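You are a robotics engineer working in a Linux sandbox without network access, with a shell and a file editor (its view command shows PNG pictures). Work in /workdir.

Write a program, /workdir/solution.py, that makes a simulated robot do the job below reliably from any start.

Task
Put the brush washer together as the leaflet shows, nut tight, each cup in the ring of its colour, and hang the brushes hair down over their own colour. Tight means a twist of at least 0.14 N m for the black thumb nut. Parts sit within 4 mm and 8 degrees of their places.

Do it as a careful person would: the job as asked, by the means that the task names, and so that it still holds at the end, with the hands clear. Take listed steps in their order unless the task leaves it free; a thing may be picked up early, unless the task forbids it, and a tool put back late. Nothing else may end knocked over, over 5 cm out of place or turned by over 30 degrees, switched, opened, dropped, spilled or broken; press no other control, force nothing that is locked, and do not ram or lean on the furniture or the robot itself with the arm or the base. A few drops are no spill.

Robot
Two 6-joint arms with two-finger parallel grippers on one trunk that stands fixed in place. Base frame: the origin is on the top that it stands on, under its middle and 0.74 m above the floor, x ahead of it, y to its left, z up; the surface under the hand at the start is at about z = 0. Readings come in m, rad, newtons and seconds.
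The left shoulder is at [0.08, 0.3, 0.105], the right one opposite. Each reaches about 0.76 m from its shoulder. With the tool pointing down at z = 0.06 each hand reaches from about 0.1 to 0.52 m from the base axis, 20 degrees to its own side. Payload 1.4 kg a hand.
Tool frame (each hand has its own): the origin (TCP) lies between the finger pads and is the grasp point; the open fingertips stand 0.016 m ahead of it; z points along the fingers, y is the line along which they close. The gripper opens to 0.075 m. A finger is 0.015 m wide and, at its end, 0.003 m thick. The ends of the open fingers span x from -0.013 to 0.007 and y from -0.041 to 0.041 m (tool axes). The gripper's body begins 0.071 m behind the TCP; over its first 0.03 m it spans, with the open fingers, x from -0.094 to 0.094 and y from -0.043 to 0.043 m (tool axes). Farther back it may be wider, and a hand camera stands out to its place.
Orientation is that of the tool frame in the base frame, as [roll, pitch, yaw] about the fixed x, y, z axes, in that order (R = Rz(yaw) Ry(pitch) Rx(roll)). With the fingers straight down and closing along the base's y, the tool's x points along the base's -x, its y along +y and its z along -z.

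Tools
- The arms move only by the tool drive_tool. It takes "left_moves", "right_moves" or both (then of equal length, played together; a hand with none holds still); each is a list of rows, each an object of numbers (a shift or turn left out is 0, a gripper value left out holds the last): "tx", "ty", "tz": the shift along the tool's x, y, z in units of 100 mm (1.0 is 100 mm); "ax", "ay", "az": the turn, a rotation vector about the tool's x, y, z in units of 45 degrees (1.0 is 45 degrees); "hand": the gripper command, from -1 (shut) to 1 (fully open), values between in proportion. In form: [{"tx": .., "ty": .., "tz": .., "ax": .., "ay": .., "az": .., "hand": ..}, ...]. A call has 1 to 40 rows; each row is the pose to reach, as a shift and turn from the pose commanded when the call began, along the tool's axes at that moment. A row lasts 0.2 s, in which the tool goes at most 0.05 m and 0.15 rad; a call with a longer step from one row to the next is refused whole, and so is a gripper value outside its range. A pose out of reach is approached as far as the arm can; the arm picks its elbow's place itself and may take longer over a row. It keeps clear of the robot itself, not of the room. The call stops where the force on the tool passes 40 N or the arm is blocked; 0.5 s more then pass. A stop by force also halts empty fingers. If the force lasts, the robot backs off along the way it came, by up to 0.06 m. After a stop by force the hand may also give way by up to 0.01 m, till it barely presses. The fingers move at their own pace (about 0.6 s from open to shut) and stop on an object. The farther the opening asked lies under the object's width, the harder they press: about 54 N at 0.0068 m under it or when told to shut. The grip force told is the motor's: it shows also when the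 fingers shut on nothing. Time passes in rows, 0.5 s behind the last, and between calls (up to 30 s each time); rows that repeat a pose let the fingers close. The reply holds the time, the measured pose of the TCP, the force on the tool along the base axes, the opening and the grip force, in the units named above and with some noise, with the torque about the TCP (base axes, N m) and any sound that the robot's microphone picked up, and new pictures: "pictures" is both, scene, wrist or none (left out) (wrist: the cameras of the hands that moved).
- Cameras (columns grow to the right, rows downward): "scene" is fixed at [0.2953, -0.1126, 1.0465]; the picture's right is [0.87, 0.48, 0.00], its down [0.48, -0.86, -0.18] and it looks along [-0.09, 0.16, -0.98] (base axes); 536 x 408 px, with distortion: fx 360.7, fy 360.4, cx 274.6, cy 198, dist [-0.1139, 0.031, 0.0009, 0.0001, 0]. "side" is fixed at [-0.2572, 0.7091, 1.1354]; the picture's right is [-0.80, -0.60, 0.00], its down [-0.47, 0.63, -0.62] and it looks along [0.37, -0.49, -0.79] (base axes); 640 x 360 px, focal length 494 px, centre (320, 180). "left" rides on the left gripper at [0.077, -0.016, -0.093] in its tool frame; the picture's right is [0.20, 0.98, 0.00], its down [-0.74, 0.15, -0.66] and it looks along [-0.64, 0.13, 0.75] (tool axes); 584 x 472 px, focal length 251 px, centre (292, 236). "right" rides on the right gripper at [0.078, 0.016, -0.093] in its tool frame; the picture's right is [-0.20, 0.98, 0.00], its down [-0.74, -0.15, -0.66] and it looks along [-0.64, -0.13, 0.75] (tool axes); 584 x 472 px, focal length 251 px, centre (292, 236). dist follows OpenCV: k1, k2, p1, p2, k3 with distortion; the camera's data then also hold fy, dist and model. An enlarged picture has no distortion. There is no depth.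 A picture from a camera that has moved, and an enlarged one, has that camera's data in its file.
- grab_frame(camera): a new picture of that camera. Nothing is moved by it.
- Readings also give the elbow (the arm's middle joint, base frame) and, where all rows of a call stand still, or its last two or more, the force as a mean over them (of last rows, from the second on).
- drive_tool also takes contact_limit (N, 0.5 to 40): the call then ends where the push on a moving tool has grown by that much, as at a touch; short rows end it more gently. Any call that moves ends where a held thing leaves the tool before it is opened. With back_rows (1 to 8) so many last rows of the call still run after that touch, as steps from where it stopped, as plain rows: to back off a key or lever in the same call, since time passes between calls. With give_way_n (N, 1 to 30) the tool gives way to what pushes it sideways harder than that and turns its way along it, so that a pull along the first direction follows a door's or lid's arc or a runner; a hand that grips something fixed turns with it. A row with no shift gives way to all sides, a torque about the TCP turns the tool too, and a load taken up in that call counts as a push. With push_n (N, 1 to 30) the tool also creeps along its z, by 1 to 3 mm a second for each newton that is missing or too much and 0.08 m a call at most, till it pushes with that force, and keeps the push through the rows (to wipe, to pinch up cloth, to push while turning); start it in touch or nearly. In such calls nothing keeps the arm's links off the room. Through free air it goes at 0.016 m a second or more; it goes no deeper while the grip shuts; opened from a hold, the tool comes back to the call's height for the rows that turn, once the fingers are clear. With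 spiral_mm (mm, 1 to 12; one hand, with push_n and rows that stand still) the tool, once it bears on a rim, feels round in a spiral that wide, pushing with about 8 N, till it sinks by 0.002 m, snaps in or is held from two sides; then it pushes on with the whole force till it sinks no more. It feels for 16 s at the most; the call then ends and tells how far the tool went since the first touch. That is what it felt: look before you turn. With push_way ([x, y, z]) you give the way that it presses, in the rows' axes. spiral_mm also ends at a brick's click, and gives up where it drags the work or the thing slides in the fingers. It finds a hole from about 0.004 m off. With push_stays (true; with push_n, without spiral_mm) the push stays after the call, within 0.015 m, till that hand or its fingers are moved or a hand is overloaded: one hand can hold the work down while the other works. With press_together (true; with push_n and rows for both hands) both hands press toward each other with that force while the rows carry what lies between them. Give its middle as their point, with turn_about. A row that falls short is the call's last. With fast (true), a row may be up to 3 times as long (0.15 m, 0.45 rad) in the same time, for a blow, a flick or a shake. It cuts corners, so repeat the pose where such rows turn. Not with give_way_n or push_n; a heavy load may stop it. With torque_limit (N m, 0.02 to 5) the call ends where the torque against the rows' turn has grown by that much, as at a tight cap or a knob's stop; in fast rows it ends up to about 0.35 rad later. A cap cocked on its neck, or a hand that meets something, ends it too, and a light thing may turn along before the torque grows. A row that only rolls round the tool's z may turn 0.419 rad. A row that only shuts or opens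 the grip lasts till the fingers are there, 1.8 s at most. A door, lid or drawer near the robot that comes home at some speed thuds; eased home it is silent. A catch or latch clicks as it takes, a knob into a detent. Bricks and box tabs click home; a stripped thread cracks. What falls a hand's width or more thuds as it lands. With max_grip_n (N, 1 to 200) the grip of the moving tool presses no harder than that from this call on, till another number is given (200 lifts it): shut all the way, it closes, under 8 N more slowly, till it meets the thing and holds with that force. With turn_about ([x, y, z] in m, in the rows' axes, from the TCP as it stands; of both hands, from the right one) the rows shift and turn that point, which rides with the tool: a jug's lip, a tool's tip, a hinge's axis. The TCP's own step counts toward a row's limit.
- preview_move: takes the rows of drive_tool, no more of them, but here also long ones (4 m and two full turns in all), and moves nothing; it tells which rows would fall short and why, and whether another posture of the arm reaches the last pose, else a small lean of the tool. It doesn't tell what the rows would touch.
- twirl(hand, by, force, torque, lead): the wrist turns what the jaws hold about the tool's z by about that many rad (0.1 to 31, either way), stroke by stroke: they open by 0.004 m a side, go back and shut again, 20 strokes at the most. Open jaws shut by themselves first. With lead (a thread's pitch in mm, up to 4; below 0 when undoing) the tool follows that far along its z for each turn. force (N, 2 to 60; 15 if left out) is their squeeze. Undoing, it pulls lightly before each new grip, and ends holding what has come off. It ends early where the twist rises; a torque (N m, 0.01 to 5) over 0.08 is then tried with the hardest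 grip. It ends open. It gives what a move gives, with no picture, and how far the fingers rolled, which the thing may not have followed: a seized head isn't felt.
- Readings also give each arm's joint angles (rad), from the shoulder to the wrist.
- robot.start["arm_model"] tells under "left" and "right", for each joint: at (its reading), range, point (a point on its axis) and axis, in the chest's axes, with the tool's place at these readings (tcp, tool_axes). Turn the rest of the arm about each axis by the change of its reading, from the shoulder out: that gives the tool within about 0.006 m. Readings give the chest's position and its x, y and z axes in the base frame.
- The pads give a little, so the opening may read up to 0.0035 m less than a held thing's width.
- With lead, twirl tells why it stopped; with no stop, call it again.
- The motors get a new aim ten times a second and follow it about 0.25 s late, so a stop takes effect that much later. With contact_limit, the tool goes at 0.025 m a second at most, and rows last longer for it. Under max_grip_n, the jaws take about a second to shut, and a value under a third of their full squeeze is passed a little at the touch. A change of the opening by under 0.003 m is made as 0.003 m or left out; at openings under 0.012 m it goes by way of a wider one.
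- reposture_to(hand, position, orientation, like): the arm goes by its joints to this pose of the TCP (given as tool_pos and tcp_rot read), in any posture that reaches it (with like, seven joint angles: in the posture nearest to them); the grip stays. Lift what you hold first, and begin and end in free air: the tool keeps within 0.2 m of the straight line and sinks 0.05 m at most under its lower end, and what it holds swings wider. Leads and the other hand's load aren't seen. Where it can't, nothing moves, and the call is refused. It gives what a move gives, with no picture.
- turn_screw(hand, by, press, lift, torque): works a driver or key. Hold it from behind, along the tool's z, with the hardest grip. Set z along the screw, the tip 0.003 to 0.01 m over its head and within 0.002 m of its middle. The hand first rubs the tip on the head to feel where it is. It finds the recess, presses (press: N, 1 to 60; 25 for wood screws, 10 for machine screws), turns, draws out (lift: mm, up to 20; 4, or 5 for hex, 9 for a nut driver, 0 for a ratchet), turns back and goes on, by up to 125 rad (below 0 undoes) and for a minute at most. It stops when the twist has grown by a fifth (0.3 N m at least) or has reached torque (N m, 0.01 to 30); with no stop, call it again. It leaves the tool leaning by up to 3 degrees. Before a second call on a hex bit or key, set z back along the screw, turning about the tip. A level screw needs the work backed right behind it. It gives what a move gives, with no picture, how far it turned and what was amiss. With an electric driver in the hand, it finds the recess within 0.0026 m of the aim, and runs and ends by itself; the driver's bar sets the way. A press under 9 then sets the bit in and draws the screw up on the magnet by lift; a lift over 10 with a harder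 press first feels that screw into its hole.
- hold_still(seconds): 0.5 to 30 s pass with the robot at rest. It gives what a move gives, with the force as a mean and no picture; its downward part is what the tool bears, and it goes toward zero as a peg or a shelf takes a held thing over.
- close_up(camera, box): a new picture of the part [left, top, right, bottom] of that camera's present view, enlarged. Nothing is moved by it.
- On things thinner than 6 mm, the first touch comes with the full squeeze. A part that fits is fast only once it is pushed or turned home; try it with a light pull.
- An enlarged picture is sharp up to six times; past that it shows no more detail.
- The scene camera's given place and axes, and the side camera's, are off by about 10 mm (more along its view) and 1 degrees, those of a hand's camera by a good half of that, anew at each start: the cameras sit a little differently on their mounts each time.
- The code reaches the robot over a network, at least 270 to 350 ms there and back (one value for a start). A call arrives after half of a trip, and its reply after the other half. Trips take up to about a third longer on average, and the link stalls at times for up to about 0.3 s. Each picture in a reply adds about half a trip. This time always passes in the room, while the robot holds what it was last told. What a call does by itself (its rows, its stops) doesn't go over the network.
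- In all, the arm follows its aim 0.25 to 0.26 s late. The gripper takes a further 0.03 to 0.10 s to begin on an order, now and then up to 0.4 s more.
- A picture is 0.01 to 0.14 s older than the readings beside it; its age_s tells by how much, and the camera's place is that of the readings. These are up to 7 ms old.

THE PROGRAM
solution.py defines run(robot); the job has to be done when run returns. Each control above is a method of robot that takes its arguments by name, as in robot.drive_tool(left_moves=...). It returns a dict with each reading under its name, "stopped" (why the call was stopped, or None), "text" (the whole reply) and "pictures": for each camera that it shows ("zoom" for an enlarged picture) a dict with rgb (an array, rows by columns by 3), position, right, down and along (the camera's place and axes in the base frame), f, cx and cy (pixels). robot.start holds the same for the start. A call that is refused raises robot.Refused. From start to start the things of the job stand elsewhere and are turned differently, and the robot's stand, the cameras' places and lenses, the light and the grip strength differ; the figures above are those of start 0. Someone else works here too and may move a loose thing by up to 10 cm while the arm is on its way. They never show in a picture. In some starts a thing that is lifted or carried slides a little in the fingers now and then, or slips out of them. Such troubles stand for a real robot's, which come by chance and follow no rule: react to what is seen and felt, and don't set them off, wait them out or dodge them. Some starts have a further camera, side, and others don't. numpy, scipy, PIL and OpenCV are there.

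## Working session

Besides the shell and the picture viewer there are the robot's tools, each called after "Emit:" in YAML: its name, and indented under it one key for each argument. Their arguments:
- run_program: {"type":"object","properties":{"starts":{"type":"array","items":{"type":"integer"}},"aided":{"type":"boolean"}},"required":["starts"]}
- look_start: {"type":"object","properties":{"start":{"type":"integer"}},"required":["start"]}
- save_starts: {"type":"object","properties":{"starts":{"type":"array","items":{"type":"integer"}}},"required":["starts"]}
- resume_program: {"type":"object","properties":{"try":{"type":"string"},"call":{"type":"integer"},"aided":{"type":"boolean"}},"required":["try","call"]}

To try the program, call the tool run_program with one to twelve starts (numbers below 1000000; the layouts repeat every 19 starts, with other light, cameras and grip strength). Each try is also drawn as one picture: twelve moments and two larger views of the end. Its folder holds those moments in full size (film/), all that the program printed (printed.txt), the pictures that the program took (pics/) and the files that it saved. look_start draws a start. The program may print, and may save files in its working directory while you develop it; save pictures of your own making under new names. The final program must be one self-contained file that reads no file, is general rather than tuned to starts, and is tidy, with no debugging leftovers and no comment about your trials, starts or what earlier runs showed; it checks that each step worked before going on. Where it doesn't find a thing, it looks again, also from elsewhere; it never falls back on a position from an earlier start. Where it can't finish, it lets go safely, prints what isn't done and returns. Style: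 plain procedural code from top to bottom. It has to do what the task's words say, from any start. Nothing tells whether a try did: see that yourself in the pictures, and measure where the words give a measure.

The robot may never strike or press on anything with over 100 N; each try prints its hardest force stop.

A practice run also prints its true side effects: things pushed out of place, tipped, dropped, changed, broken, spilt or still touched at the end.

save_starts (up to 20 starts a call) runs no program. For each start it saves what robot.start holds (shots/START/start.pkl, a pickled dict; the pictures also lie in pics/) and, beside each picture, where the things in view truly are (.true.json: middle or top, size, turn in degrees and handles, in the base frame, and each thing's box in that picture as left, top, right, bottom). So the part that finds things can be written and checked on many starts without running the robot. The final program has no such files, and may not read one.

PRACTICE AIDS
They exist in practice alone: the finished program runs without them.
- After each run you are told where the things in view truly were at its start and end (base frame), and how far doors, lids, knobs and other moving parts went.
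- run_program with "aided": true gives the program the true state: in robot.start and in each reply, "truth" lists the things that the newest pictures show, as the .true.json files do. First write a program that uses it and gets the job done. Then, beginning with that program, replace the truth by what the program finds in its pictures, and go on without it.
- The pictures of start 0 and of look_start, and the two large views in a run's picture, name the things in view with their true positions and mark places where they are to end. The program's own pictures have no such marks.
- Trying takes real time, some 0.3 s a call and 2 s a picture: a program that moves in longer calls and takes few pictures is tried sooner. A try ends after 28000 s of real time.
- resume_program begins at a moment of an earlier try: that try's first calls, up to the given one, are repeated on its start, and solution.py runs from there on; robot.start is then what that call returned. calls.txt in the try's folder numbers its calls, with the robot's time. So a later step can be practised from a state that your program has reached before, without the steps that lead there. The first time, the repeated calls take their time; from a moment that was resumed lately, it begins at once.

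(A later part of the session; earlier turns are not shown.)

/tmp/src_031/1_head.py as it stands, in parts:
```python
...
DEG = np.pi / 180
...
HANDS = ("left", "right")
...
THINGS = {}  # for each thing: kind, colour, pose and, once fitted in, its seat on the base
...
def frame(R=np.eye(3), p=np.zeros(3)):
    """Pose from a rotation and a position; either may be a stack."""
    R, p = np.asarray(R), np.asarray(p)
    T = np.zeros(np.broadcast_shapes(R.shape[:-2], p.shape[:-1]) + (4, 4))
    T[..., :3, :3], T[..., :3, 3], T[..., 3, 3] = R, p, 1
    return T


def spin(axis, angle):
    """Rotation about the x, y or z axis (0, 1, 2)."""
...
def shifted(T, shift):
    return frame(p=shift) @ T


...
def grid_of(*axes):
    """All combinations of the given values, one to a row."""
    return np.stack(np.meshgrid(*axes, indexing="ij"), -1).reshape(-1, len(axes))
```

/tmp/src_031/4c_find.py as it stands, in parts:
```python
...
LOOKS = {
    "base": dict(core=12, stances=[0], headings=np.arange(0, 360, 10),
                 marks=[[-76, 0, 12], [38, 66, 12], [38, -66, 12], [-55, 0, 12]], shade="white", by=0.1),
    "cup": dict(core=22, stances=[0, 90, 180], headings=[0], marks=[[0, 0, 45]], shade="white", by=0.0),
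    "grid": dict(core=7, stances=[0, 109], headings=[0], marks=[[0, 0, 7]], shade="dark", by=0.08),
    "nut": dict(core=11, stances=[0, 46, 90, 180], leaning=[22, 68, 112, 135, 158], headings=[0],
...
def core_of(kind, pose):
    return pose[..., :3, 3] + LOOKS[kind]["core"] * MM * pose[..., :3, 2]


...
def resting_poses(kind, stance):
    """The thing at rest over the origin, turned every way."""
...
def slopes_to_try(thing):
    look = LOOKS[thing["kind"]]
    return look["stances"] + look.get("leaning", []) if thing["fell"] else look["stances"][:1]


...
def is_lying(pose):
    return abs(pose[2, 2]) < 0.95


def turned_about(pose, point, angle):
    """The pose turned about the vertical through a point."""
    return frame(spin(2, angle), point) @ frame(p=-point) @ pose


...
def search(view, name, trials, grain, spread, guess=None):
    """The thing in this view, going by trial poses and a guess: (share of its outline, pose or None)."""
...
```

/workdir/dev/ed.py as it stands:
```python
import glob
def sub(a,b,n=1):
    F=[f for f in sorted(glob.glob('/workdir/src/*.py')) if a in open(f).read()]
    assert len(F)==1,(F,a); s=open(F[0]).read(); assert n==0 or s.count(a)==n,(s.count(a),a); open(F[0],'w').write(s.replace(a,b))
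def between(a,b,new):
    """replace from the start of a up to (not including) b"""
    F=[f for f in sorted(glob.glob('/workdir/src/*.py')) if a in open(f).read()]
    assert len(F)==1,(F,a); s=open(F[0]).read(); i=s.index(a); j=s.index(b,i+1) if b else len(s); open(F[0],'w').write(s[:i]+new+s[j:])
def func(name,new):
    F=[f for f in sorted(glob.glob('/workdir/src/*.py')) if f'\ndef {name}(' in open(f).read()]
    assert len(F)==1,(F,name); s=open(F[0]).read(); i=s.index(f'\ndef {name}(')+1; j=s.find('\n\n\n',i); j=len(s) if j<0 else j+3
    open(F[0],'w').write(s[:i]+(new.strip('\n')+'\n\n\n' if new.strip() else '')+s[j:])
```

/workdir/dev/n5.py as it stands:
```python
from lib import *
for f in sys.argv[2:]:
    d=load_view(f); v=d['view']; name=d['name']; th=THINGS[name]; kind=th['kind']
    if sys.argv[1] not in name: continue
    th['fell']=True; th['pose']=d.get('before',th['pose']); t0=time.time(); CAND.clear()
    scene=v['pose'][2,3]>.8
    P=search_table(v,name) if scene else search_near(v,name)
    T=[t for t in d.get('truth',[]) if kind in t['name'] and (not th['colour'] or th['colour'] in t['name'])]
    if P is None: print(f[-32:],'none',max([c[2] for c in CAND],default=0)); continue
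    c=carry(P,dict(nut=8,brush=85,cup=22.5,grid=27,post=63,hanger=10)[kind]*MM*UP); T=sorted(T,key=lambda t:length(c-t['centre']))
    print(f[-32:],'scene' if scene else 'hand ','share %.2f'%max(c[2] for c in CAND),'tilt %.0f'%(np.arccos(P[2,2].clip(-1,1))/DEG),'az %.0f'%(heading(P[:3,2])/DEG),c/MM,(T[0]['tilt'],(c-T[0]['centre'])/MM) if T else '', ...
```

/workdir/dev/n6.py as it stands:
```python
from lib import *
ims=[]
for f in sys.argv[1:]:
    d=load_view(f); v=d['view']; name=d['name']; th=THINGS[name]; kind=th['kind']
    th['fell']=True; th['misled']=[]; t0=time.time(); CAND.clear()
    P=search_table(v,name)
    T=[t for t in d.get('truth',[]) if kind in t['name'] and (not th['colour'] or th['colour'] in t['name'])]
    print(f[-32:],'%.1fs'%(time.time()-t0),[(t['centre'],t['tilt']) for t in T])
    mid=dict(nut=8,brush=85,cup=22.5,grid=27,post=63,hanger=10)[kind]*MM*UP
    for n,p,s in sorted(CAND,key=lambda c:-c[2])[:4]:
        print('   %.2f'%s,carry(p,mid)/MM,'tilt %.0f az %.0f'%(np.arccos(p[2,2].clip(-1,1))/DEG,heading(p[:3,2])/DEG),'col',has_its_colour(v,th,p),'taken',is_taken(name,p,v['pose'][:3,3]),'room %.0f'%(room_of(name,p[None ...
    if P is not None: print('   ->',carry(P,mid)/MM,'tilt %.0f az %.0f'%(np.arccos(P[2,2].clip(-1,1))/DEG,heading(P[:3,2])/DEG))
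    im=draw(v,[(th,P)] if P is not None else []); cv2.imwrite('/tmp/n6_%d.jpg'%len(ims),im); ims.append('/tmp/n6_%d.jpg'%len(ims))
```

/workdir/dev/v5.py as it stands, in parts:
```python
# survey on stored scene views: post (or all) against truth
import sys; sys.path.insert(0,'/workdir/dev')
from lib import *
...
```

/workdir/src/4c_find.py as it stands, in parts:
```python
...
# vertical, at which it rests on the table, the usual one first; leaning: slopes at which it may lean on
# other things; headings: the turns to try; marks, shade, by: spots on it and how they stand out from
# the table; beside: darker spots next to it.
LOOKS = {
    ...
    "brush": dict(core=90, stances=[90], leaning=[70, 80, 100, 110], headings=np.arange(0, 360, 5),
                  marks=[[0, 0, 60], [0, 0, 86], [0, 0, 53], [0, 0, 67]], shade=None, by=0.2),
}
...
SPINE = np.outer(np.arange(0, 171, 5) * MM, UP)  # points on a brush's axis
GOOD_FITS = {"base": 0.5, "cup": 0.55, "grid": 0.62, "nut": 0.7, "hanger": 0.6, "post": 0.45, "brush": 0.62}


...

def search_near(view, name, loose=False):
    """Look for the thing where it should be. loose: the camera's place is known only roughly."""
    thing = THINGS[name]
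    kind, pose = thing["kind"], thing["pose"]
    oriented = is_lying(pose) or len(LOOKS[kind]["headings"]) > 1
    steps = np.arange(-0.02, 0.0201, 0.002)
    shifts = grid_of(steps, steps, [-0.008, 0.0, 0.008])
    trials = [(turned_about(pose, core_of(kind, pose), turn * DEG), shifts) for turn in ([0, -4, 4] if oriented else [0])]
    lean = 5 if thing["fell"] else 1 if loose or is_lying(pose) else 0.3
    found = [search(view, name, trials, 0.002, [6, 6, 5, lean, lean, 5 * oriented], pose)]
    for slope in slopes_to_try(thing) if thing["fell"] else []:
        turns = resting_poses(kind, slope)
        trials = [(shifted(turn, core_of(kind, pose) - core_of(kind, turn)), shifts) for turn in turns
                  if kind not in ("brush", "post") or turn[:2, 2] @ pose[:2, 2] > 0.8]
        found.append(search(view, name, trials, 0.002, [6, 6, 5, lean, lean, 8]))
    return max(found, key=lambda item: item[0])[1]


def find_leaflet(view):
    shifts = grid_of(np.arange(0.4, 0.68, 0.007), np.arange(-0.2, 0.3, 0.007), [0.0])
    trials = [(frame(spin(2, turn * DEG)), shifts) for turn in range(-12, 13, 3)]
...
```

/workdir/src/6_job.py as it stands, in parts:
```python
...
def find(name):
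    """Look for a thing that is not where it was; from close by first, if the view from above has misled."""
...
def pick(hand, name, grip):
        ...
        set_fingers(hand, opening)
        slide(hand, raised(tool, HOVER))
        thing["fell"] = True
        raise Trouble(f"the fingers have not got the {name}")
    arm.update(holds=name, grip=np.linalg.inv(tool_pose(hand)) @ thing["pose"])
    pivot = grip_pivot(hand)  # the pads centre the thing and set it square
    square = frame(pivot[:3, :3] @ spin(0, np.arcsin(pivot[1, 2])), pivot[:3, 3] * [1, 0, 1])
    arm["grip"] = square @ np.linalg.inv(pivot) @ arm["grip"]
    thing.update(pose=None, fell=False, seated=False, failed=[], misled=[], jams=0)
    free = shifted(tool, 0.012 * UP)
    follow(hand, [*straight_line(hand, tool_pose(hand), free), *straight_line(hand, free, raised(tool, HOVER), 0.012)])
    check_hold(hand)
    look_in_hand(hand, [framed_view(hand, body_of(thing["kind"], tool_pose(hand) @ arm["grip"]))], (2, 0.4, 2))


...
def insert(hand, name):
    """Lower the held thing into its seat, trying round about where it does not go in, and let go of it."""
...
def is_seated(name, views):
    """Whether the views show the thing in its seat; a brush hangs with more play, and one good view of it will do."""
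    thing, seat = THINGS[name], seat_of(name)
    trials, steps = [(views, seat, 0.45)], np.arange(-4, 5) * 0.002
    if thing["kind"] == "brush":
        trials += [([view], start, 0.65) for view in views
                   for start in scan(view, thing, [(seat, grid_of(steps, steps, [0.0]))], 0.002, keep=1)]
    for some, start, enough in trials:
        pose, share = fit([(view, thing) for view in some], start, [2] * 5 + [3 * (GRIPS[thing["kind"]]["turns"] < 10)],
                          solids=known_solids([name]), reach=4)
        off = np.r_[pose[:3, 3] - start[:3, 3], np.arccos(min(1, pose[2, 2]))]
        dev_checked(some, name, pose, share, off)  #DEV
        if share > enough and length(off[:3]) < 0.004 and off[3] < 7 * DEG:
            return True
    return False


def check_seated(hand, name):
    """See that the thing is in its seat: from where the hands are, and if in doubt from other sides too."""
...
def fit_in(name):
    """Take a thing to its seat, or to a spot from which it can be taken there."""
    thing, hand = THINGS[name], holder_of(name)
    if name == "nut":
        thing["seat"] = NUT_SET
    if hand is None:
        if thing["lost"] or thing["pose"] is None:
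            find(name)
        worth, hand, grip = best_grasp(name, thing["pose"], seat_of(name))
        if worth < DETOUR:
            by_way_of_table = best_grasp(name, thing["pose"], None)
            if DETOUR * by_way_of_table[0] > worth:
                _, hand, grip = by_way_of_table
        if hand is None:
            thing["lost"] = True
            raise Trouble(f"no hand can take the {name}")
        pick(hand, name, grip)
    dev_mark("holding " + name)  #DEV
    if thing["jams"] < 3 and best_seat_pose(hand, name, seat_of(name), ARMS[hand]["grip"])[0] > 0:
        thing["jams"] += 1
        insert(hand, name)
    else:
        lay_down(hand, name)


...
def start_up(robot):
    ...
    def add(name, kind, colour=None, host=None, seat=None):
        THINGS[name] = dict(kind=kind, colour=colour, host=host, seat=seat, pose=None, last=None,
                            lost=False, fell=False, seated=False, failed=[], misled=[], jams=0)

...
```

```bash
cd /workdir; export OMP_NUM_THREADS=1; cat > /tmp/e.py <<'E'
import sys; sys.path.insert(0,'/workdir/dev')
from ed import *
sub('marks=[[0, 0, 60], [0, 0, 86], [0, 0, 53], [0, 0, 67]]','marks=[[0, 0, 90], [0, 0, 60], [0, 0, 53], [0, 0, 67]]')
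sub('''# other things; headings: the turns to try; marks, shade, by: spots on it and how they stand out from
# the table; beside: darker spots next to it.''','''# other things; headings: the turns to try; marks, shade, by: spots on it, the first at its middle, and
# how they stand out from the table; beside: darker spots next to it.''')
E
python3 /tmp/e.py; cd dev; cat v5.py; R=../runs/031_start108; timeout 500 python3 n6.py $R/s0528_seen.pkl $R/s0530_trouble.pkl $R/s0543_seen.pkl $R/s0546_trouble.pkl $R/s0582_seen.pkl $R/s0585_trouble.pkl $R/s0801_seen.pkl $R/s0804_trouble.pkl; nproc
```

```text
# survey on stored scene views: post (or all) against truth
import sys; sys.path.insert(0,'/workdir/dev')
from lib import *
import lib; lib.dev_note=lambda *a,**k: print("   ",*[round(x,2) if isinstance(x,float) else x for x in a])
for f in sys.argv[1:]:
    s=int(f.split('start')[1].split('/')[0])%19; d=pickle.load(open(f,'rb')); blank()
    v=unpack(d['view'] if 'view' in d else d['scene']); T=truths(s)
    base=search_table(v,'base',unknown_height=True); sight=base[:3,3]-v['pose'][:3,3]; v['pose']=shifted(v['pose'],-sight*base[2,3]/sight[2])
    THINGS['leaflet']['pose']=find_leaflet(v)
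    for kind in ("base","cup","grid","hanger","brush","post","nut"):
        for n,t in THINGS.items():
            t.setdefault('seated',False)
        for n,t in THINGS.items():
            if t['kind']==kind: CAND.clear(); t['pose']=search_table(v,n); t['c']=[float(round(c[2],2)) for c in CAND]
        if kind=='brush': note_rack()
    e=THINGS['base']['pose'][:3,3]-T['base']['pose'][:3,3]; out=[]
    for n,t in THINGS.items():
        if n=='leaflet': continue
        if t['pose'] is None: out.append(n+' MISSING'+str(t['c'])); continue
        err=min(length(t['pose'][:3,3]-e-u['pose'][:3,3]) for u in T.values() if u['kind']==t['kind'] and u['colour']==t['colour'])/MM
        if err>8 or n=='post': out.append(f"{n} {err:.0f} {t['c']}")
    print(f,out,flush=True)
runs/031_start108/s0528_seen.pkl 4.3s [([0.287, 0.055, 0.129], 2), ([0.296, 0.157, 0.013], 83)]
   0.96 [292.41 156.1   14.05] tilt 86 az -101 col True taken False room -2
   0.95 [292.25 153.11  12.32] tilt 80 az -103 col True taken False room -1
   0.90 [292.09 161.66  19.66] tilt 91 az -100 col True taken False room -1
   0.76 [283.75 129.41  29.92] tilt 71 az 84 col True taken False room -11
   -> [292.37 156.47  14.51] tilt 86 az -101
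s/031_start108/s0530_trouble.pkl 3.2s []
   0.96 [294.96 156.45   6.83] tilt 85 az -102 col True taken False room -4
   0.94 [295.06 155.43  15.36] tilt 81 az -102 col True taken False room 2
   0.93 [295.16 154.72  23.01] tilt 77 az -101 col True taken False room 2
   0.83 [294.36 153.53   9.93] tilt 95 az -102 col True taken False room -11
   -> [295.08 156.35  10.55] tilt 85 az -102
runs/031_start108/s0543_seen.pkl 7.6s [([0.287, 0.055, 0.129], 2), ([0.296, 0.157, 0.013], 83)]
   0.96 [297.25 151.26  12.19] tilt 81 az -103 col True taken False room -2
   0.91 [300.03 151.07   6.27] tilt 86 az -101 col True taken False room -6
   0.90 [289.11 151.59  29.45] tilt 75 az -106 col True taken False room -1
   0.82 [297.76 149.5   10.46] tilt 96 az -96 col True taken False room -11
   -> [295.89 151.56  15.15] tilt 81 az -103
s/031_start108/s0546_trouble.pkl 8.6s []
   0.92 [299.3  157.05  13.43] tilt 83 az -102 col True taken False room 2
   0.90 [301.65 159.84  11.14] tilt 84 az -102 col True taken False room 3
   0.83 [301.64 155.75  10.56] tilt 86 az -100 col True taken False room -1
   0.67 [298.97 119.31   8.98] tilt 90 az -97 col True taken False room -8
   -> [300.06 157.91  12.67] tilt 83 az -102
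runs/031_start108/s0582_seen.pkl 9.8s [([0.287, 0.055, 0.129], 2), ([0.296, 0.157, 0.013], 83)]
   0.90 [295.   171.24  12.45] tilt 104 az 76 col False taken False room 13
   0.88 [293.63 167.62  15.04] tilt 104 az 76 col False taken False room 13
   0.86 [286.29 149.3   30.7 ] tilt 106 az 76 col False taken False room -4
   0.86 [293.68 158.62   8.64] tilt 85 az -102 col True taken False room -2
   -> [292.76 156.33  10.59] tilt 85 az -102
s/031_start108/s0585_trouble.pkl 4.4s []
   0.97 [222.37 -69.11  21.68] tilt 100 az -105 col False taken False room 7
   0.94 [294.36 155.38  13.24] tilt 84 az -102 col True taken False room -1
   0.94 [294.16 153.57  12.31] tilt 83 az -102 col True taken False room -1
   0.88 [218.48 -86.15  17.49] tilt 102 az -107 col False taken False room 6
   -> [294.23 153.08  11.47] tilt 84 az -102
runs/031_start108/s0801_seen.pkl 5.4s [([0.287, 0.055, 0.129], 2), ([0.296, 0.157, 0.013], 83)]
   0.93 [293.3  156.79  11.47] tilt 85 az -101 col True taken False room -3
   0.92 [290.64 151.21  16.25] tilt 83 az -102 col True taken False room -4
   0.88 [293.28 166.78  16.14] tilt 104 az 75 col True taken False room 14
   0.85 [281.5  136.57  34.9 ] tilt 114 az 71 col True taken False room 3
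   -> [293.77 157.83  10.65] tilt 85 az -101
s/031_start108/s0804_trouble.pkl 3.3s []
   0.95 [293.63 155.5   12.93] tilt 84 az -102 col True taken False room -2
   0.90 [293.59 152.7   11.84] tilt 83 az -103 col True taken False room -2
   0.82 [293.45 162.06  16.22] tilt 87 az -101 col True taken False room 2
   0.79 [279.42 106.15  30.74] tilt 110 az -91 col True taken False room -11
   -> [293.61 155.92  13.17] tilt 84 az -102
1
```

```bash
cd /workdir; export OMP_NUM_THREADS=1; cat > /tmp/e.py <<'E'
import sys; sys.path.insert(0,'/workdir/dev')
from ed import *
func('search_near','''
def search_near(view, name, loose=False):
    """Look for the thing where it should be. loose: the camera's place is known only roughly."""
    thing = THINGS[name]
    kind, pose = thing["kind"], thing["pose"]
    oriented = is_lying(pose) or len(LOOKS[kind]["headings"]) > 1
    steps = np.arange(-0.02, 0.0201, 0.002)
    shifts = grid_of(steps, steps, [-0.008, 0.0, 0.008])
    lean = 5 if thing["fell"] else 1 if loose or is_lying(pose) else 0.3
    found = []
    for guess in [pose, pose @ POST_REVERSED] if kind == "post" else [pose]:
        trials = [(turned_about(guess, core_of(kind, guess), turn * DEG), shifts) for turn in [0] + [-4, 4] * int(oriented)]
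        found.append(search(view, name, trials, 0.002, [6, 6, 5, lean, lean, 5 * oriented], guess))
    for slope in slopes_to_try(thing) if thing["fell"] else []:
        turns = resting_poses(kind, slope)
        trials = [(shifted(turn, core_of(kind, pose) - core_of(kind, turn)), shifts) for turn in turns
                  if kind not in ("brush", "post") or abs(turn[:2, 2] @ pose[:2, 2]) > 0.8]
        found.append(search(view, name, trials, 0.002, [6, 6, 5, lean, lean, 8]))
    return max(found, key=lambda item: item[0])[1]
''')
sub('''GOOD_FITS = {"base": 0.5, "cup": 0.55, "grid": 0.62, "nut": 0.7, "hanger": 0.6, "post": 0.45, "brush": 0.62}
''','''POST_REVERSED = frame(spin(0, np.pi), [0, 0, 0.126])
# The share of a thing's outline that a picture has to show: of a loose thing, and of one in its seat.
GOOD_FITS = {"base": 0.5, "cup": 0.55, "grid": 0.62, "nut": 0.7, "hanger": 0.6, "post": 0.45, "brush": 0.62}
SEATED_FITS = {"cup": 0.5, "grid": 0.45, "nut": 0.58, "hanger": 0.58, "post": 0.58, "brush": 0.45}
''')
sub('''trials, steps = [(views, seat, 0.45)], np.arange''','''trials, steps = [(views, seat, SEATED_FITS[thing["kind"]])], np.arange''')
sub('''        if thing["lost"] or thing["pose"] is None:
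            find(name)
        worth''','''        if thing["lost"] or thing["pose"] is None:
            thing["searches"] += 1
            if thing["fell"] and thing["searches"] % 4 == 3:  # it may have dropped into its seat
                return check_seated(HANDS[thing["searches"] // 4 % 2], name)
            find(name)
        worth''')
sub('thing.update(pose=None, fell=False, seated=False, failed=[], misled=[], jams=0)','thing.update(pose=None, fell=False, seated=False, failed=[], misled=[], searches=0, jams=0)')
sub('lost=False, fell=False, seated=False, failed=[], misled=[], jams=0)','lost=False, fell=False, seated=False, failed=[], misled=[], searches=0, jams=0)')
E
python3 /tmp/e.py; cd dev;  R=../runs/031_start106; timeout 500 python3 n5.py post $R/s0201_seen.pkl $R/s0209_seen.pkl $R/s0211_seen.pkl $R/s0228_seen.pkl $R/s0230_seen.pkl; timeout 300 python3 n6.py $R/s0209_seen.pkl $R/s0226_seen.pkl; cat ../runs/031_start101/log.txt | head -70 | cut -c1-190
```

```text
runs/031_start106/s0201_seen.pkl hand  share 0.86 tilt 91 az -66 [469.19 136.55   8.45] (90, array([ 2.19, -2.45,  0.45])) 0.9s
runs/031_start106/s0209_seen.pkl none 0.4782608695652174
runs/031_start106/s0211_seen.pkl hand  share 0.69 tilt 93 az -86 [527.78 123.46   6.72] (90, array([  2.78, -25.54,  -1.28])) 1.2s
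runs/031_start106/s0228_seen.pkl hand  share 0.84 tilt 91 az -88 [525.53 148.79   8.97] (90, array([ 0.53, -0.21,  0.97])) 1.1s
runs/031_start106/s0230_seen.pkl hand  share 0.84 tilt 90 az -88 [525.13 146.25   9.76] (90, array([ 0.13, -2.75,  1.76])) 0.9s
runs/031_start106/s0209_seen.pkl 0.3s [([0.525, 0.149, 0.008], 90)]
   0.48 [253.68 305.26   4.25] tilt 90 az 64 col False taken False room -13
   0.43 [527.13 140.86   5.48] tilt 90 az -80 col True taken False room -9
   0.43 [530.48 155.57   7.94] tilt 90 az 76 col False taken False room -13
   0.38 [243.87 117.3    9.21] tilt 90 az -36 col False taken False room -12
runs/031_start106/s0226_seen.pkl 0.3s [([0.525, 0.149, 0.008], 90)]
   0.95 [521.8  150.72  13.79] tilt 90 az -88 col True taken False room 5
   0.74 [528.32 131.65   7.34] tilt 90 az -86 col True taken False room -5
   0.64 [523.8  162.38  10.83] tilt 90 az 92 col True taken False room 2
   0.61 [536.25  77.12   7.32] tilt 90 az -69 col True taken False room -12
   -> [526.1  161.08   8.01] tilt 90 az 92
[13 10s cpu18] survey missing ['blue cup']
[17 36s cpu19] fingers left 0.97 [-1.9  0.3  1.   0.1  0.1 -0.1]
[19 42s cpu19] solve left 1 0.10 [-0.   0.1  0.1  1.3  0.5 -0.7] [ 5.  -0.7  0.2] [-0.   0.  -0.   0.1  0.1  0. ] [335.8 102.2]
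[21 46s cpu20] solve left 2 0.73 [-0.   0.   1.1  1.1  0.4 -0.7] [ 7.7 -0.5  2.8] [-0.3  0.4  0.6 -2.1 -0.9 -0.6] [337.  102.7]
[21 46s cpu20] route left 1 3
[23 53s cpu20] solve left 3 2.95 [ 0.   0.   0.7  1.7  0.4 -0.3] [ 8.4 -0.8  0.7] [-0.9  0.4  1.  -1.1 -1.5 -0.3] [335.7 101.8]
[23 53s cpu20] route left 3 2
[25 61s cpu20] solve left 4 4.91 [ 0.   0.1  0.8  1.7 -0.1  0.2] [ 8.9 -0.1 -0.3] [-1.   1.2 -2.2 -0.8 -0.8  0.6] [335.3 102.3]
[25 61s cpu21] route left 0 2
[27 65s cpu21] solve left 5 5.15 [ 0.   0.1  1.   1.6 -0.   0.1] [ 9.3 -0.1  0.2] [-0.7  0.5 -2.4 -1.7 -0.6  0.4] [335.7 102.7]
[27 65s cpu21] TROUBLE left the views of the base do not agree
[29 72s cpu22] seen base 1.00 moved [0. 0. 0.] [-0. -0.  0.] err[-8.3 -1.7 -0. ] tilt0
[33 77s cpu22] fingers left 0.98 [-1.9  0.3  1.   0.1  0.1 -0.1]
[35 84s cpu23] solve left 1 0.12 [-0.   0.1  0.2  1.4  0.7 -0.5] [ 5.4 -1.2 -0. ] [-0.  -0.  -0.   0.1  0.1  0.1] [336.7 102.1]
[37 89s cpu23] solve left 2 0.69 [-0.   0.   0.4  1.3  0.2 -0.5] [ 5.9 -0.3  0.5] [ 0.5 -0.3 -0.1  0.2  1.5  0.7] [335.9 103.5]
[37 89s cpu23] route left 2 2
[39 95s cpu24] solve left 3 3.84 [ 0.  -0.2 -0.2  2.8 -0.3  0.6] [ 9.5  0.2 -4.9] [ 0.2 -0.8 -0.8 -2.2  1.3  1. ] [335.6 103.6]
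[41 103s cpu24] solve left 4 4.84 [ 0.  -0.2  0.8  1.8 -0.1  0.4] [ 9.1 -0.2 -0.5] [-0.3  0.4 -0.5 -0.9  0.7  1.1] [335.6 103. ]
[41 103s cpu24] route left 1 2
[43 109s cpu24] solve left 5 5.26 [ 0.  -0.2  0.3  2.5 -0.   0.1] [10.  -0.1 -3.2] [-0.1  0.8 -1.5 -1.3  0.3  0.4] [336.4 103.6]
[43 109s cpu24] TROUBLE left the views of the base do not agree
[45 117s cpu25] seen base 1.00 moved [0. 0. 0.] [-0.  0. -0.] err[-8.2 -1.6 -0. ] tilt0
[49 122s cpu25] fingers left 0.97 [-1.9  0.3  1.   0.1  0.1 -0.1]
[51 128s cpu26] solve left 1 0.09 [-0.   0.1  0.2  1.3  0.4 -0.6] [ 5.1 -0.6  0.2] [-0.   0.  -0.   0.1  0.1  0. ] [336.5 102.2]
[53 133s cpu26] solve left 2 0.49 [-0.  -0.2  0.7  1.4  0.3 -1.2] [ 7.5  0.1 -0.2] [ 0.1  0.4  0.5 -1.8  0.1 -0.1] [338.  103.4]
[53 133s cpu26] route left 2 3
[55 140s cpu27] solve left 3 2.98 [ 0.  -0.1  0.9  1.7  0.2 -0.3] [ 9.  -0.5  1. ] [-0.6  0.3  1.2 -1.4 -0.8 -0.1] [336.  102.1]
[55 140s cpu27] route left 6 2
[57 148s cpu27] solve left 4 4.52 [ 0.   0.   0.9  1.7 -0.1  0.3] [ 9.4 -0.1  0.4] [-0.5  0.9 -1.2 -1.4 -0.1  0.6] [335.9 102. ]
[59 151s cpu27] solve left 5 4.50 [0.  0.  0.  2.6 0.  0. ] [ 9.3 -0.1 -4.3] [-0.4  0.4 -2.4 -1.9 -0.4  0.3] [336.3 102.5]
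[68 151s cpu30] survey missing ['blue cup']
[70 165s cpu31] align [ 7.5 -1.4 -0.  -0.   0.  -0. ]
[74 170s cpu31] fingers right 0.98 [ 3.4 -2.  -5.3 -0.  -0.4  0.1]
[76 176s cpu31] solve right 1 0.19 [ 0.  -0.1 -0.2 -1.3 -1.7 -1.1] [-5.4  4.8  0.5] [ 0.   0.  -0.  -0.1 -0.1 -0.2] [338.7 102.6]
[78 180s cpu32] solve right 2 0.82 [ 0.1  0.2  0.6 -2.8 -2.2  1. ] [-8.2  4.2  5.3] [-0.1  0.4  0.5 -1.2 -0.7 -0.3] [342.1 104.9]
[78 180s cpu32] route right 2 2
[80 185s cpu32] solve right 3 1.34 [ 0.1  0.4  1.  -3.2 -1.8  0.4] [-8.3  3.9  7.8] [-0.3  0.7 -0.5 -0.8 -1.  -0.5] [341.2 104.5]
[82 190s cpu32] solve right 4 1.85 [ 0.1  0.4  1.  -3.3 -1.7  0.4] [-8.5  3.7  7.4] [-0.2  0.4  0.2 -0.9 -0.5 -0.2] [340.4 105.3]
[84 198s cpu33] solve right 5 1.89 [ 0.1  0.5  0.6 -3.1 -1.8  0.8] [-9.1  3.7  5.3] [ 0.4  1.5  0.7 -1.  -0.6 -0.8] [341.1 106.1]
[93 198s cpu35] survey missing ['blue cup']
[95 214s cpu36] align [ 5.1  3.3 -0.  -0.   0.   0.6]
[95 214s cpu36] MARK fit in the blue cup
[117 245s cpu43] seen blue cup 0.86 moved [0. 0. 0.] [0. 0. 0.] err[-7.  -0.5 -0.5] tilt0
[119 251s cpu43] seen blue cup 0.83 moved [ 6.4 -1.4  2. ] [-0.  -0.1 -0. ] err[-0.5 -1.8  1.5] tilt0
[122 258s cpu43] gripped blue cup left 52.90 [-0.9  1.3  2.  -0.3  0.4  0.1] tilt/lean [12.1 -0. ]
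[124 261s cpu44] held blue cup 1 0.97 [ 0.2 -0.3  0.9 -0.2  1.3  0. ] rel[0.5 1.  3.9] tilt1 mytilt 0.74
[124 261s cpu44] MARK holding blue cup
[124 261s cpu44] route left 83 4
[127 274s cpu44] seen base 0.94 moved [0.7 1.7 1. ] [-0.1  0.2 -0.1] err[ 0.1 -0.7  1. ] tilt0
[127 274s cpu45] watcher 100 0.47
[127 274s cpu45] route right 23 2
[129 282s cpu45] watched 0.73 [-1.3 -1.5  0.7  0.1  0.1 -0.1]
[130 282s cpu45] held blue cup 3 0.77 [-0.2  0.1  0.6  0.  -0.1  0. ] rel[ 0.4 -0.1 -0.9] tilt1 mytilt 0.77
[130 282s cpu45] over blue cup [  1.5  -3.6 -11.8  -0.7  -0.2  -0.1]
[132 284s cpu45] seen base 0.91 moved [-0.1  0.  -0.3] [-0.1  0.1  0. ] err[ 0.  -0.7  0.7] tilt0
[133 284s cpu46] watched 0.75 [-1.1 -1.3  1.   0.1  0.  -0.1]
[134 284s cpu46] held blue cup 3 0.81 [ 0.  -0.1 -0.3  0.1  0.2  0. ] rel[ 0.5 -0.3 -1.1] tilt1 mytilt 0.52
[134 284s cpu46] over blue cup [ 0.2 -2.7  1.2 -0.5 -0.1 -0.1]
[136 288s cpu46] seen base 0.91 moved [ 0.  -0.2  0.1] [-0.   0.1  0. ] err[ 0.1 -0.9  0.8] tilt0
[137 288s cpu46] watched 0.74 [-1.  -1.2  0.9  0.2 -0.  -0.1]
[138 288s cpu46] held blue cup 3 0.80 [-0.  -0.1 -0.1 -0.1  0.   0. ] rel[-0.3 -0.3 -1.2] tilt1 mytilt 0.37
[138 288s cpu46] over blue cup [-0.5 -1.5  1.3 -0.3  0.2 -0.1]
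[139 291s cpu46] lowered blue cup [2.1 1.3 1.4] [ 0.2 -0.5  3.2]
[140 293s cpu46] clear left 0.50 65.00 [  4.6  33.2  30.   30.  114.   63.7  30.   97.9  30.   30.  101.1  59.8]
[142 295s cpu46] seen base 0.94 moved [-1.2 -0.8  0.6] [ 0.   0.  -0.2] err[-1.1 -1.7  1.4] tilt0
[143 295s cpu47] watched 0.73 [-0.2 -0.5  0.3  0.3 -0.   0.2]
[143 295s cpu47] checked blue cup 2 0.84 [-0.8  0.6  0.2  1.1] rel[-0.6  0.3 -0.7] tilt0
[143 295s cpu47] MARK fit in the red cup
[143 295s cpu48] route right 62 2
[148 318s cpu48] seen red cup 0.92 moved [-1.9 -2.3 -2.4] [-0.  -0.2  0. ] err[-3.7 -6.4 -2.9] tilt0
```

```bash
cd /workdir; cat src/5b_calib.py; sed -n 120,290p src/3_room.py
```

```text
# ---------------------------------------------------------------- calibration

def calibrate_camera(hand):
    """Find how the camera sits on the hand from pictures of the fingers."""
    arm, sights = ARMS[hand], []
    for opening in (0.03, WIDEST):
        width = set_fingers(hand, opening)
        view = hand_view(hand, carry(tool_pose(hand), [0, 0, -0.008]), 1.25)
        sights.append((dict(view, pose=arm["told_mount"], balls=()), dict(kind="fingers", opening=width)))
    steps = np.arange(-0.0165, 0.017, 0.0015)
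    starts = [start for view, fingers in sights
              for start in scan(view, fingers, [(np.eye(4), grid_of(steps, steps, steps))], 0.001, keep=2)]
    fits = [fit(sights, start, [8, 8, 8, 0.5, 0.5, 0.5], np.eye(4), reach=2.5) for start in starts]
    seen, share = max(fits, key=lambda item: item[1])
    dev_note("fingers", hand, share, gap(np.eye(4), seen) / ([MM] * 3 + [DEG] * 3), views=sights, pose=seen)  #DEV
    if share < 0.6:
        raise Trouble(f"the {hand} camera does not show the fingers")
    arm["mount"] = np.linalg.inv(seen) @ arm["told_mount"]


def view_postures(hand, point, distances, tilts, other_postures=()):
    """Joint angles at which the hand's camera shows the point over the fingers, clear of the other arm."""
    rng = CELL["rng"]
    R = pointing_down(rng.uniform(-np.pi, np.pi, 6000), rng.uniform(*tilts, 6000) * DEG) \
        @ spin(0, rng.uniform(-25, 25, 6000) * DEG)
    ahead = ARMS[hand]["mount"][:3, 3] + np.outer(rng.uniform(*distances, 6000), [-0.36, 0, 0.93])
    q = joints_for(hand, frame(R, point - np.einsum("nij,nj->ni", R, ahead)))
    q = q[(joint_room(q) > 0.1) & (q[:, 2] > STRETCHED) & (np.abs(q[:, 4]) < 1.3) & (np.abs(q[:, 5]) < 1.7)]
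    for posture in (None, *other_postures):
        q = q[room_between_arms(hand, q, posture) > 0.055]
    return q[:200][clearances(hand, q[:200], WIDEST, floor=HEADROOM).min(1) > 0.02] if len(q) else q


def viewpoints(hand, point, count, distances=(0.2, 0.3)):
    """Some postures to look at the point from, unlike each other; none if it cannot be seen."""
    q = view_postures(hand, point, distances, (-30, 50))
    chosen = [q[length(q - READY).argmin()]] if len(q) else []
    while 0 < len(chosen) < count:
        chosen.append(q[length((q[:, None] - chosen) * [2, 2, 2, 1.5, 1, 0.7]).min(1).argmax()])
    ordered = chosen[:1]
    for _ in chosen[1:]:
        ordered.append(min((c for c in chosen if not any(c is d for d in ordered)),
                           key=lambda c: length(c - ordered[-1])))
    return ordered


def solve_arm(hand, sightings, mount):
    """Fit joint offsets, shoulder and camera to the base as seen from several postures. Returns the worst miss."""
    arm, base = ARMS[hand], THINGS["base"]["pose"]
    q, seen = (np.array(column) for column in zip(*sightings))
    spread = np.r_[np.array([0.5, 0.5, 1, 3, 1.5, 2.5]) * DEG, [0.01] * 3, [0.0006] * 3, [0.25 * DEG] * 3,
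                   0.04, 0.04, 4 * DEG]
    noise = np.r_[0.0005, 0.0005, 0.0007, [0.25 * DEG] * 3]

    def unpack(x):
        x = x * spread
        return x[:6], SHOULDERS[hand] + x[6:9], mount @ nudge(x[9:15]), base @ nudge([*x[15:17], 0, 0, 0, x[17]])

    def misses(x):
        offsets, origin, camera, pose = unpack(x)
        at_ready = links(READY + offsets)[3][:3, 3] + origin - links(READY)[3][:3, 3] - SHOULDERS[hand]
        return np.r_[(gap(pose, shifted(links(q + offsets)[3], origin) @ camera @ seen) / noise).ravel(),
                     x, at_ready / 0.004]

    solution = least_squares(misses, np.zeros(len(spread)), max_nfev=30)
    arm["offsets"], arm["origin"], arm["mount"], pose = unpack(solution.x)
    note_pose("base", pose)
    dev_note("solve", hand, len(q), np.abs(solution.fun[:6 * len(q)]).max(), arm["offsets"] / DEG, (arm["origin"] - SHOULDERS[hand]) / MM, solution.x[9:15], pose[:2, 3] / MM)  #DEV
    return np.abs(solution.fun[:6 * len(q)]).max()


def calibrate_arm(hand):
    """Look at the base from several sides to learn where the tool truly is at given readings."""
    arm, base = ARMS[hand], THINGS["base"]
    mount, sightings = arm["mount"], []
    arm.update(offsets=np.zeros(6), origin=SHOULDERS[hand])
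    try:
        postures = viewpoints(hand, base["pose"][:3, 3], 5)
        if not postures:
            raise Trouble(f"the {hand} camera cannot be brought over the base")
        for q in postures:
            travel(hand, q)
            view = hand_view(hand, base["pose"][:3, 3], 1.3)
            reach = 0.06 if len(sightings) < 2 else 0.03
            steps = np.arange(-reach, reach + 1e-6, 0.004)
            trials = [(turned_about(base["pose"], base["pose"][:3, 3], turn * DEG),
                       grid_of(steps, steps, np.arange(-2, 3) * reach / 4)) for turn in (-6, 0, 6)]
            pose = search(view, "base", trials, 0.004, [15, 15, 15, 5, 5, 5])[1]
            if pose is None:
                raise Trouble("the base is not where it was")
            pose = fit([(view, base)], pose, [15, 15, 15, 5, 5, 5], reach=2)[0]
            sightings.append((arm["q"], np.linalg.inv(view["pose"]) @ pose))
            if solve_arm(hand, sightings, mount) > 5:
                raise Trouble("the views of the base do not agree")
    except Trouble:
        arm.update(offsets=np.zeros(6), origin=SHOULDERS[hand], mount=mount)
        raise


def fixed_solids():
    """Camera mast and the arms' feet, as wide as the robot itself keeps clear of them."""
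    solids = [tube(0, 58, 0, 80), tube(0, 42, 0, 620, frame(spin(1, -17 * DEG))),
              block(80, 60, 540, 720, frame(p=[-0.11, 0, 0]))]
    return solids + [tube(0, 72, 0, 150, frame(p=SHOULDERS[hand] * [1, 1, 0])) for hand in HANDS]


def loose_solids(without=()):
    """The things of the job, the rack under the brushes and whatever else the hands have felt on the table."""
    solids = CELL["rack"] + CELL["felt"]
    for name, thing in THINGS.items():
        if thing["pose"] is not None and name not in without:
            solids += solids_of(thing["kind"], thing["pose"])
    return solids


def known_solids(without=()):
    return fixed_solids() + loose_solids(without)


def solids_round(name):
    """The known solids but for those that would move with this thing."""
    return known_solids([other for other, thing in THINGS.items() if other == name or name == "base" and thing["seated"]])


def distance_to(solid, points):
    at, round_, (a, b, bottom, top) = solid
    x, y, z = ((points - at[:3, 3]) @ at[:3, :3]).T
    if round_:
        side = np.hypot(x, y) - b
        side = np.maximum(side, a - b - side) if a else side
    else:
        side = outside(np.abs(x) - a, np.abs(y) - b)
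    return outside(side, np.maximum(bottom - z, z - top))


def outside(a, b):
    """Distance to a corner, from the distances to its two faces."""
    return np.hypot(np.maximum(a, 0), np.maximum(b, 0)) + np.minimum(np.maximum(a, b), 0)


def room_for(balls, solids):
    """Least distance from each set of balls to the solids, up to a few centimetres."""
    centres, free = balls[..., :3].reshape(-1, 3), np.full(balls[..., 3].size, 0.08)
    for solid in solids:
        at, _, size = solid
        offset = centres - at[:3, 3]
        near = np.flatnonzero(np.einsum("ij,ij->i", offset, offset) < (np.hypot(size[:2].max() * 1.5, size[3]) + 0.07) ** 2)
        free[near] = np.minimum(free[near], distance_to(solid, centres[near]))
    return (free.reshape(balls.shape[:-1]) - balls[..., 3]).min(-1)


def clearances(hand, q, opening, load=None, without=(), floor=0.0, alone=False):
    """For each row of q, the free distances round the arm: to the things, the floor, the rest of the room,
    the robot's stand, the arm itself and the other arm.

    load: kind and pose in the tool of what it carries. alone: the other arm will be at rest.
    """
    balls = hand_balls(hand, opening)
    if load:
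        balls = np.concatenate([balls, placed_balls(load[1], np.array(BULK[load[0]]) * MM)])
    body = robot_balls(hand, q, balls)
    upper_arm, rest_of_arm = np.split(body, [len(LINK_BALLS[0])], 1)
    palm = body[:, 2 * len(FINGER_BALLS) - len(balls):]
    room = [block(10, 1000, 0, 1000, frame(p=[0.71, 0, 0]))]
    if THINGS["leaflet"]["pose"] is not None:  # a second leaflet stands to the right of it
        room.append(block(60, 500, 0, 300, THINGS["leaflet"]["pose"] @ frame(p=[0, -0.7, 0]) @ LEAFLET_LEAN @ frame(p=[0.05, 0, 0])))
    over_others = (np.maximum(palm[..., 2] - 0.03, 0.06 - beyond_area(palm)) - palm[..., 3]).min(1)
    as_read = robot_balls(hand, q, balls, as_read=True)[:, len(LINK_BALLS[0]):]
    return np.stack([room_for(rest_of_arm, loose_solids(without)), (body[..., 2] - body[..., 3]).min(1) - floor,
                     np.minimum(room_for(body, room), over_others), room_for(as_read, fixed_solids()),
                     room_between(palm, np.concatenate([upper_arm, rest_of_arm[:, :2]], 1)) - 0.008,
                     room_between_arms(hand, q, RESTS[other_hand(hand)] if alone else None) - 0.025], -1)


def present_clearances(hand, q, floor=0.0):
    """The same for the hand as it is, with what it holds."""
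    arm = ARMS[hand]
    return clearances(hand, q, arm["width"], arm["holds"] and (THINGS[arm["holds"]]["kind"], arm["grip"]), floor=floor)


def beyond_area(points):
    """How far the points are outside the part of the table where the things of this job stood."""
    return (points[..., :2] @ CELL["area"][:, :2].T + CELL["area"][:, 2]).max(-1)


def route(hand, goal):
    """Waypoints in joint angles from here to the goal, round everything that is known; None if it finds no way."""
    arm, rng = ARMS[hand], CELL["rng"]
    ends = np.array([arm["q"], goal])
    end_room = present_clearances(hand, ends, HEADROOM)
    margins = np.array([20, 20, 20, 12, 12, 20]) * MM

    def free(a, b):
        q = np.linspace(a, b, int(np.abs(b - a).max() / 0.025) + 2)
        needed = (end_room - 0.002 + 0.06 * length(q[:, None] - ends)[..., None]).min(1).clip(max=margins)
        return all((present_clearances(hand, q[part], HEADROOM) > needed[part]).all()
                   for part in (slice(None, None, -8), slice(None)))

    if free(*ends):
        return [goal]
    trees, highest = [[[ends[0]]], [[ends[1]]]], tool_pose(hand, ends)[:, 2, 3].max() + (0.03 if arm["holds"] else 0.2)
    for count in range(1500):
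        margins *= 0.9994
        tree, other = trees[count % 2], trees[1 - count % 2]
        target = ends[0] + rng.uniform(-0.1, 1.1) * (goal - ends[0]) + rng.normal(0, min(0.7, 0.15 + count / 500), 6)
        target = np.clip(target, LOWEST + 0.05, HIGHEST - 0.05)
        branch = min(tree, key=lambda chain: length(chain[-1] - target))
        step = branch[-1] + (target - branch[-1]) * min(1, rng.uniform(0.2, 1.2) / length(target - branch[-1]))
        if tool_pose(hand, step)[2, 3] > highest + count / 3000 or not free(branch[-1], step):
            continue
        tree.append(branch + [step])
        meeting = min(other, key=lambda chain: length(chain[-1] - step))
        if free(step, meeting[-1]):
            path = (tree[-1] + meeting[::-1])[::1 if count % 2 == 0 else -1]
            short, at = [], 0
            while at < len(path) - 1:
                at = next(k for k in range(len(path) - 1, at, -1) if k == at + 1 or free(path[at], path[k]))
                short.append(path[at])
            dev_note("route", hand, count, len(short))  #DEV
            return short
    return None


def draw_clear(hand):
    """Move the hand straight up or back from between the things, by the way that passes them widest."""
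    slopes, sizes = grid_of([0, 0.3, 0.5, 0.7, 1], [0.02, 0.04, 0.065, 0.09, 0.12]).T
    for _ in range(3):
        tool = tool_pose(hand)
        ways = sizes[:, None] * unit(np.outer(slopes, UP) - np.outer(1 - slopes, tool[:3, 2]))
        q = joints_for(hand, shifted(tool, ways[:, None] * np.linspace(0, 1, 13)[:, None]))
        free = present_clearances(hand, np.nan_to_num(q).reshape(-1, 6)).reshape(*q.shape[:2], -1)
        nearer = (np.minimum(free[:, :1] - 0.001, 0.004) - free).max((1, 2)).clip(0)
        wide = free[..., 0].clip(max=0.02)
        scores = wide.mean(1) / 2 + wide[:, -1] - 0.05 * sizes - 5 * nearer + joint_room(q).min(1).clip(max=0)
        best = scores.argmax()
        dev_note("clear", hand, slopes[best], sizes[best] / MM, free[best, [0, -1]].ravel() / MM)  #DEV
        stop = slide(hand, shifted(tool, ways[best]), 0.01)
        if present_clearances(hand, ARMS[hand]["q"][None])[0, 0] > 0.008:
            return
        if stop:
            slopes, sizes = slopes[slopes != slopes[best]], sizes[slopes != slopes[best]]


def travel(hand, goal, opening=None):
    """Go to these joint angles through free air, setting the fingers on the way."""
    arm = ARMS[hand]
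    if joint_room(goal) < -0.06:
        raise Trouble("the pose is out of reach")
    arm["watches"] = False
    if present_clearances(hand, arm["q"][None])[0, 0] < 0.005:
        draw_clear(hand)
    if not arm["aim_known"]:
        renew_aim(hand)
    path, waypoints = [arm["q"]], route(hand, goal)
    if waypoints is None:
        draw_clear(hand)
        raise Trouble(f"the {hand} arm has no free way")
    for waypoint in waypoints:
        path += [*joint_line(path[-1], waypoint, 0.75 if arm["holds"] else 1.0), waypoint]
    stop = follow(hand, path[1:], opening)
    for each in HANDS:
        check_hold(each)
    if stop:
        reached = length(np.array(path) - arm["q"]).argmin()
        follow(hand, path[reached::-1][:5])
        THINGS["base"]["lost"] = True
        raise Trouble(f"the {hand} arm was stopped on its way: {stop}")
```

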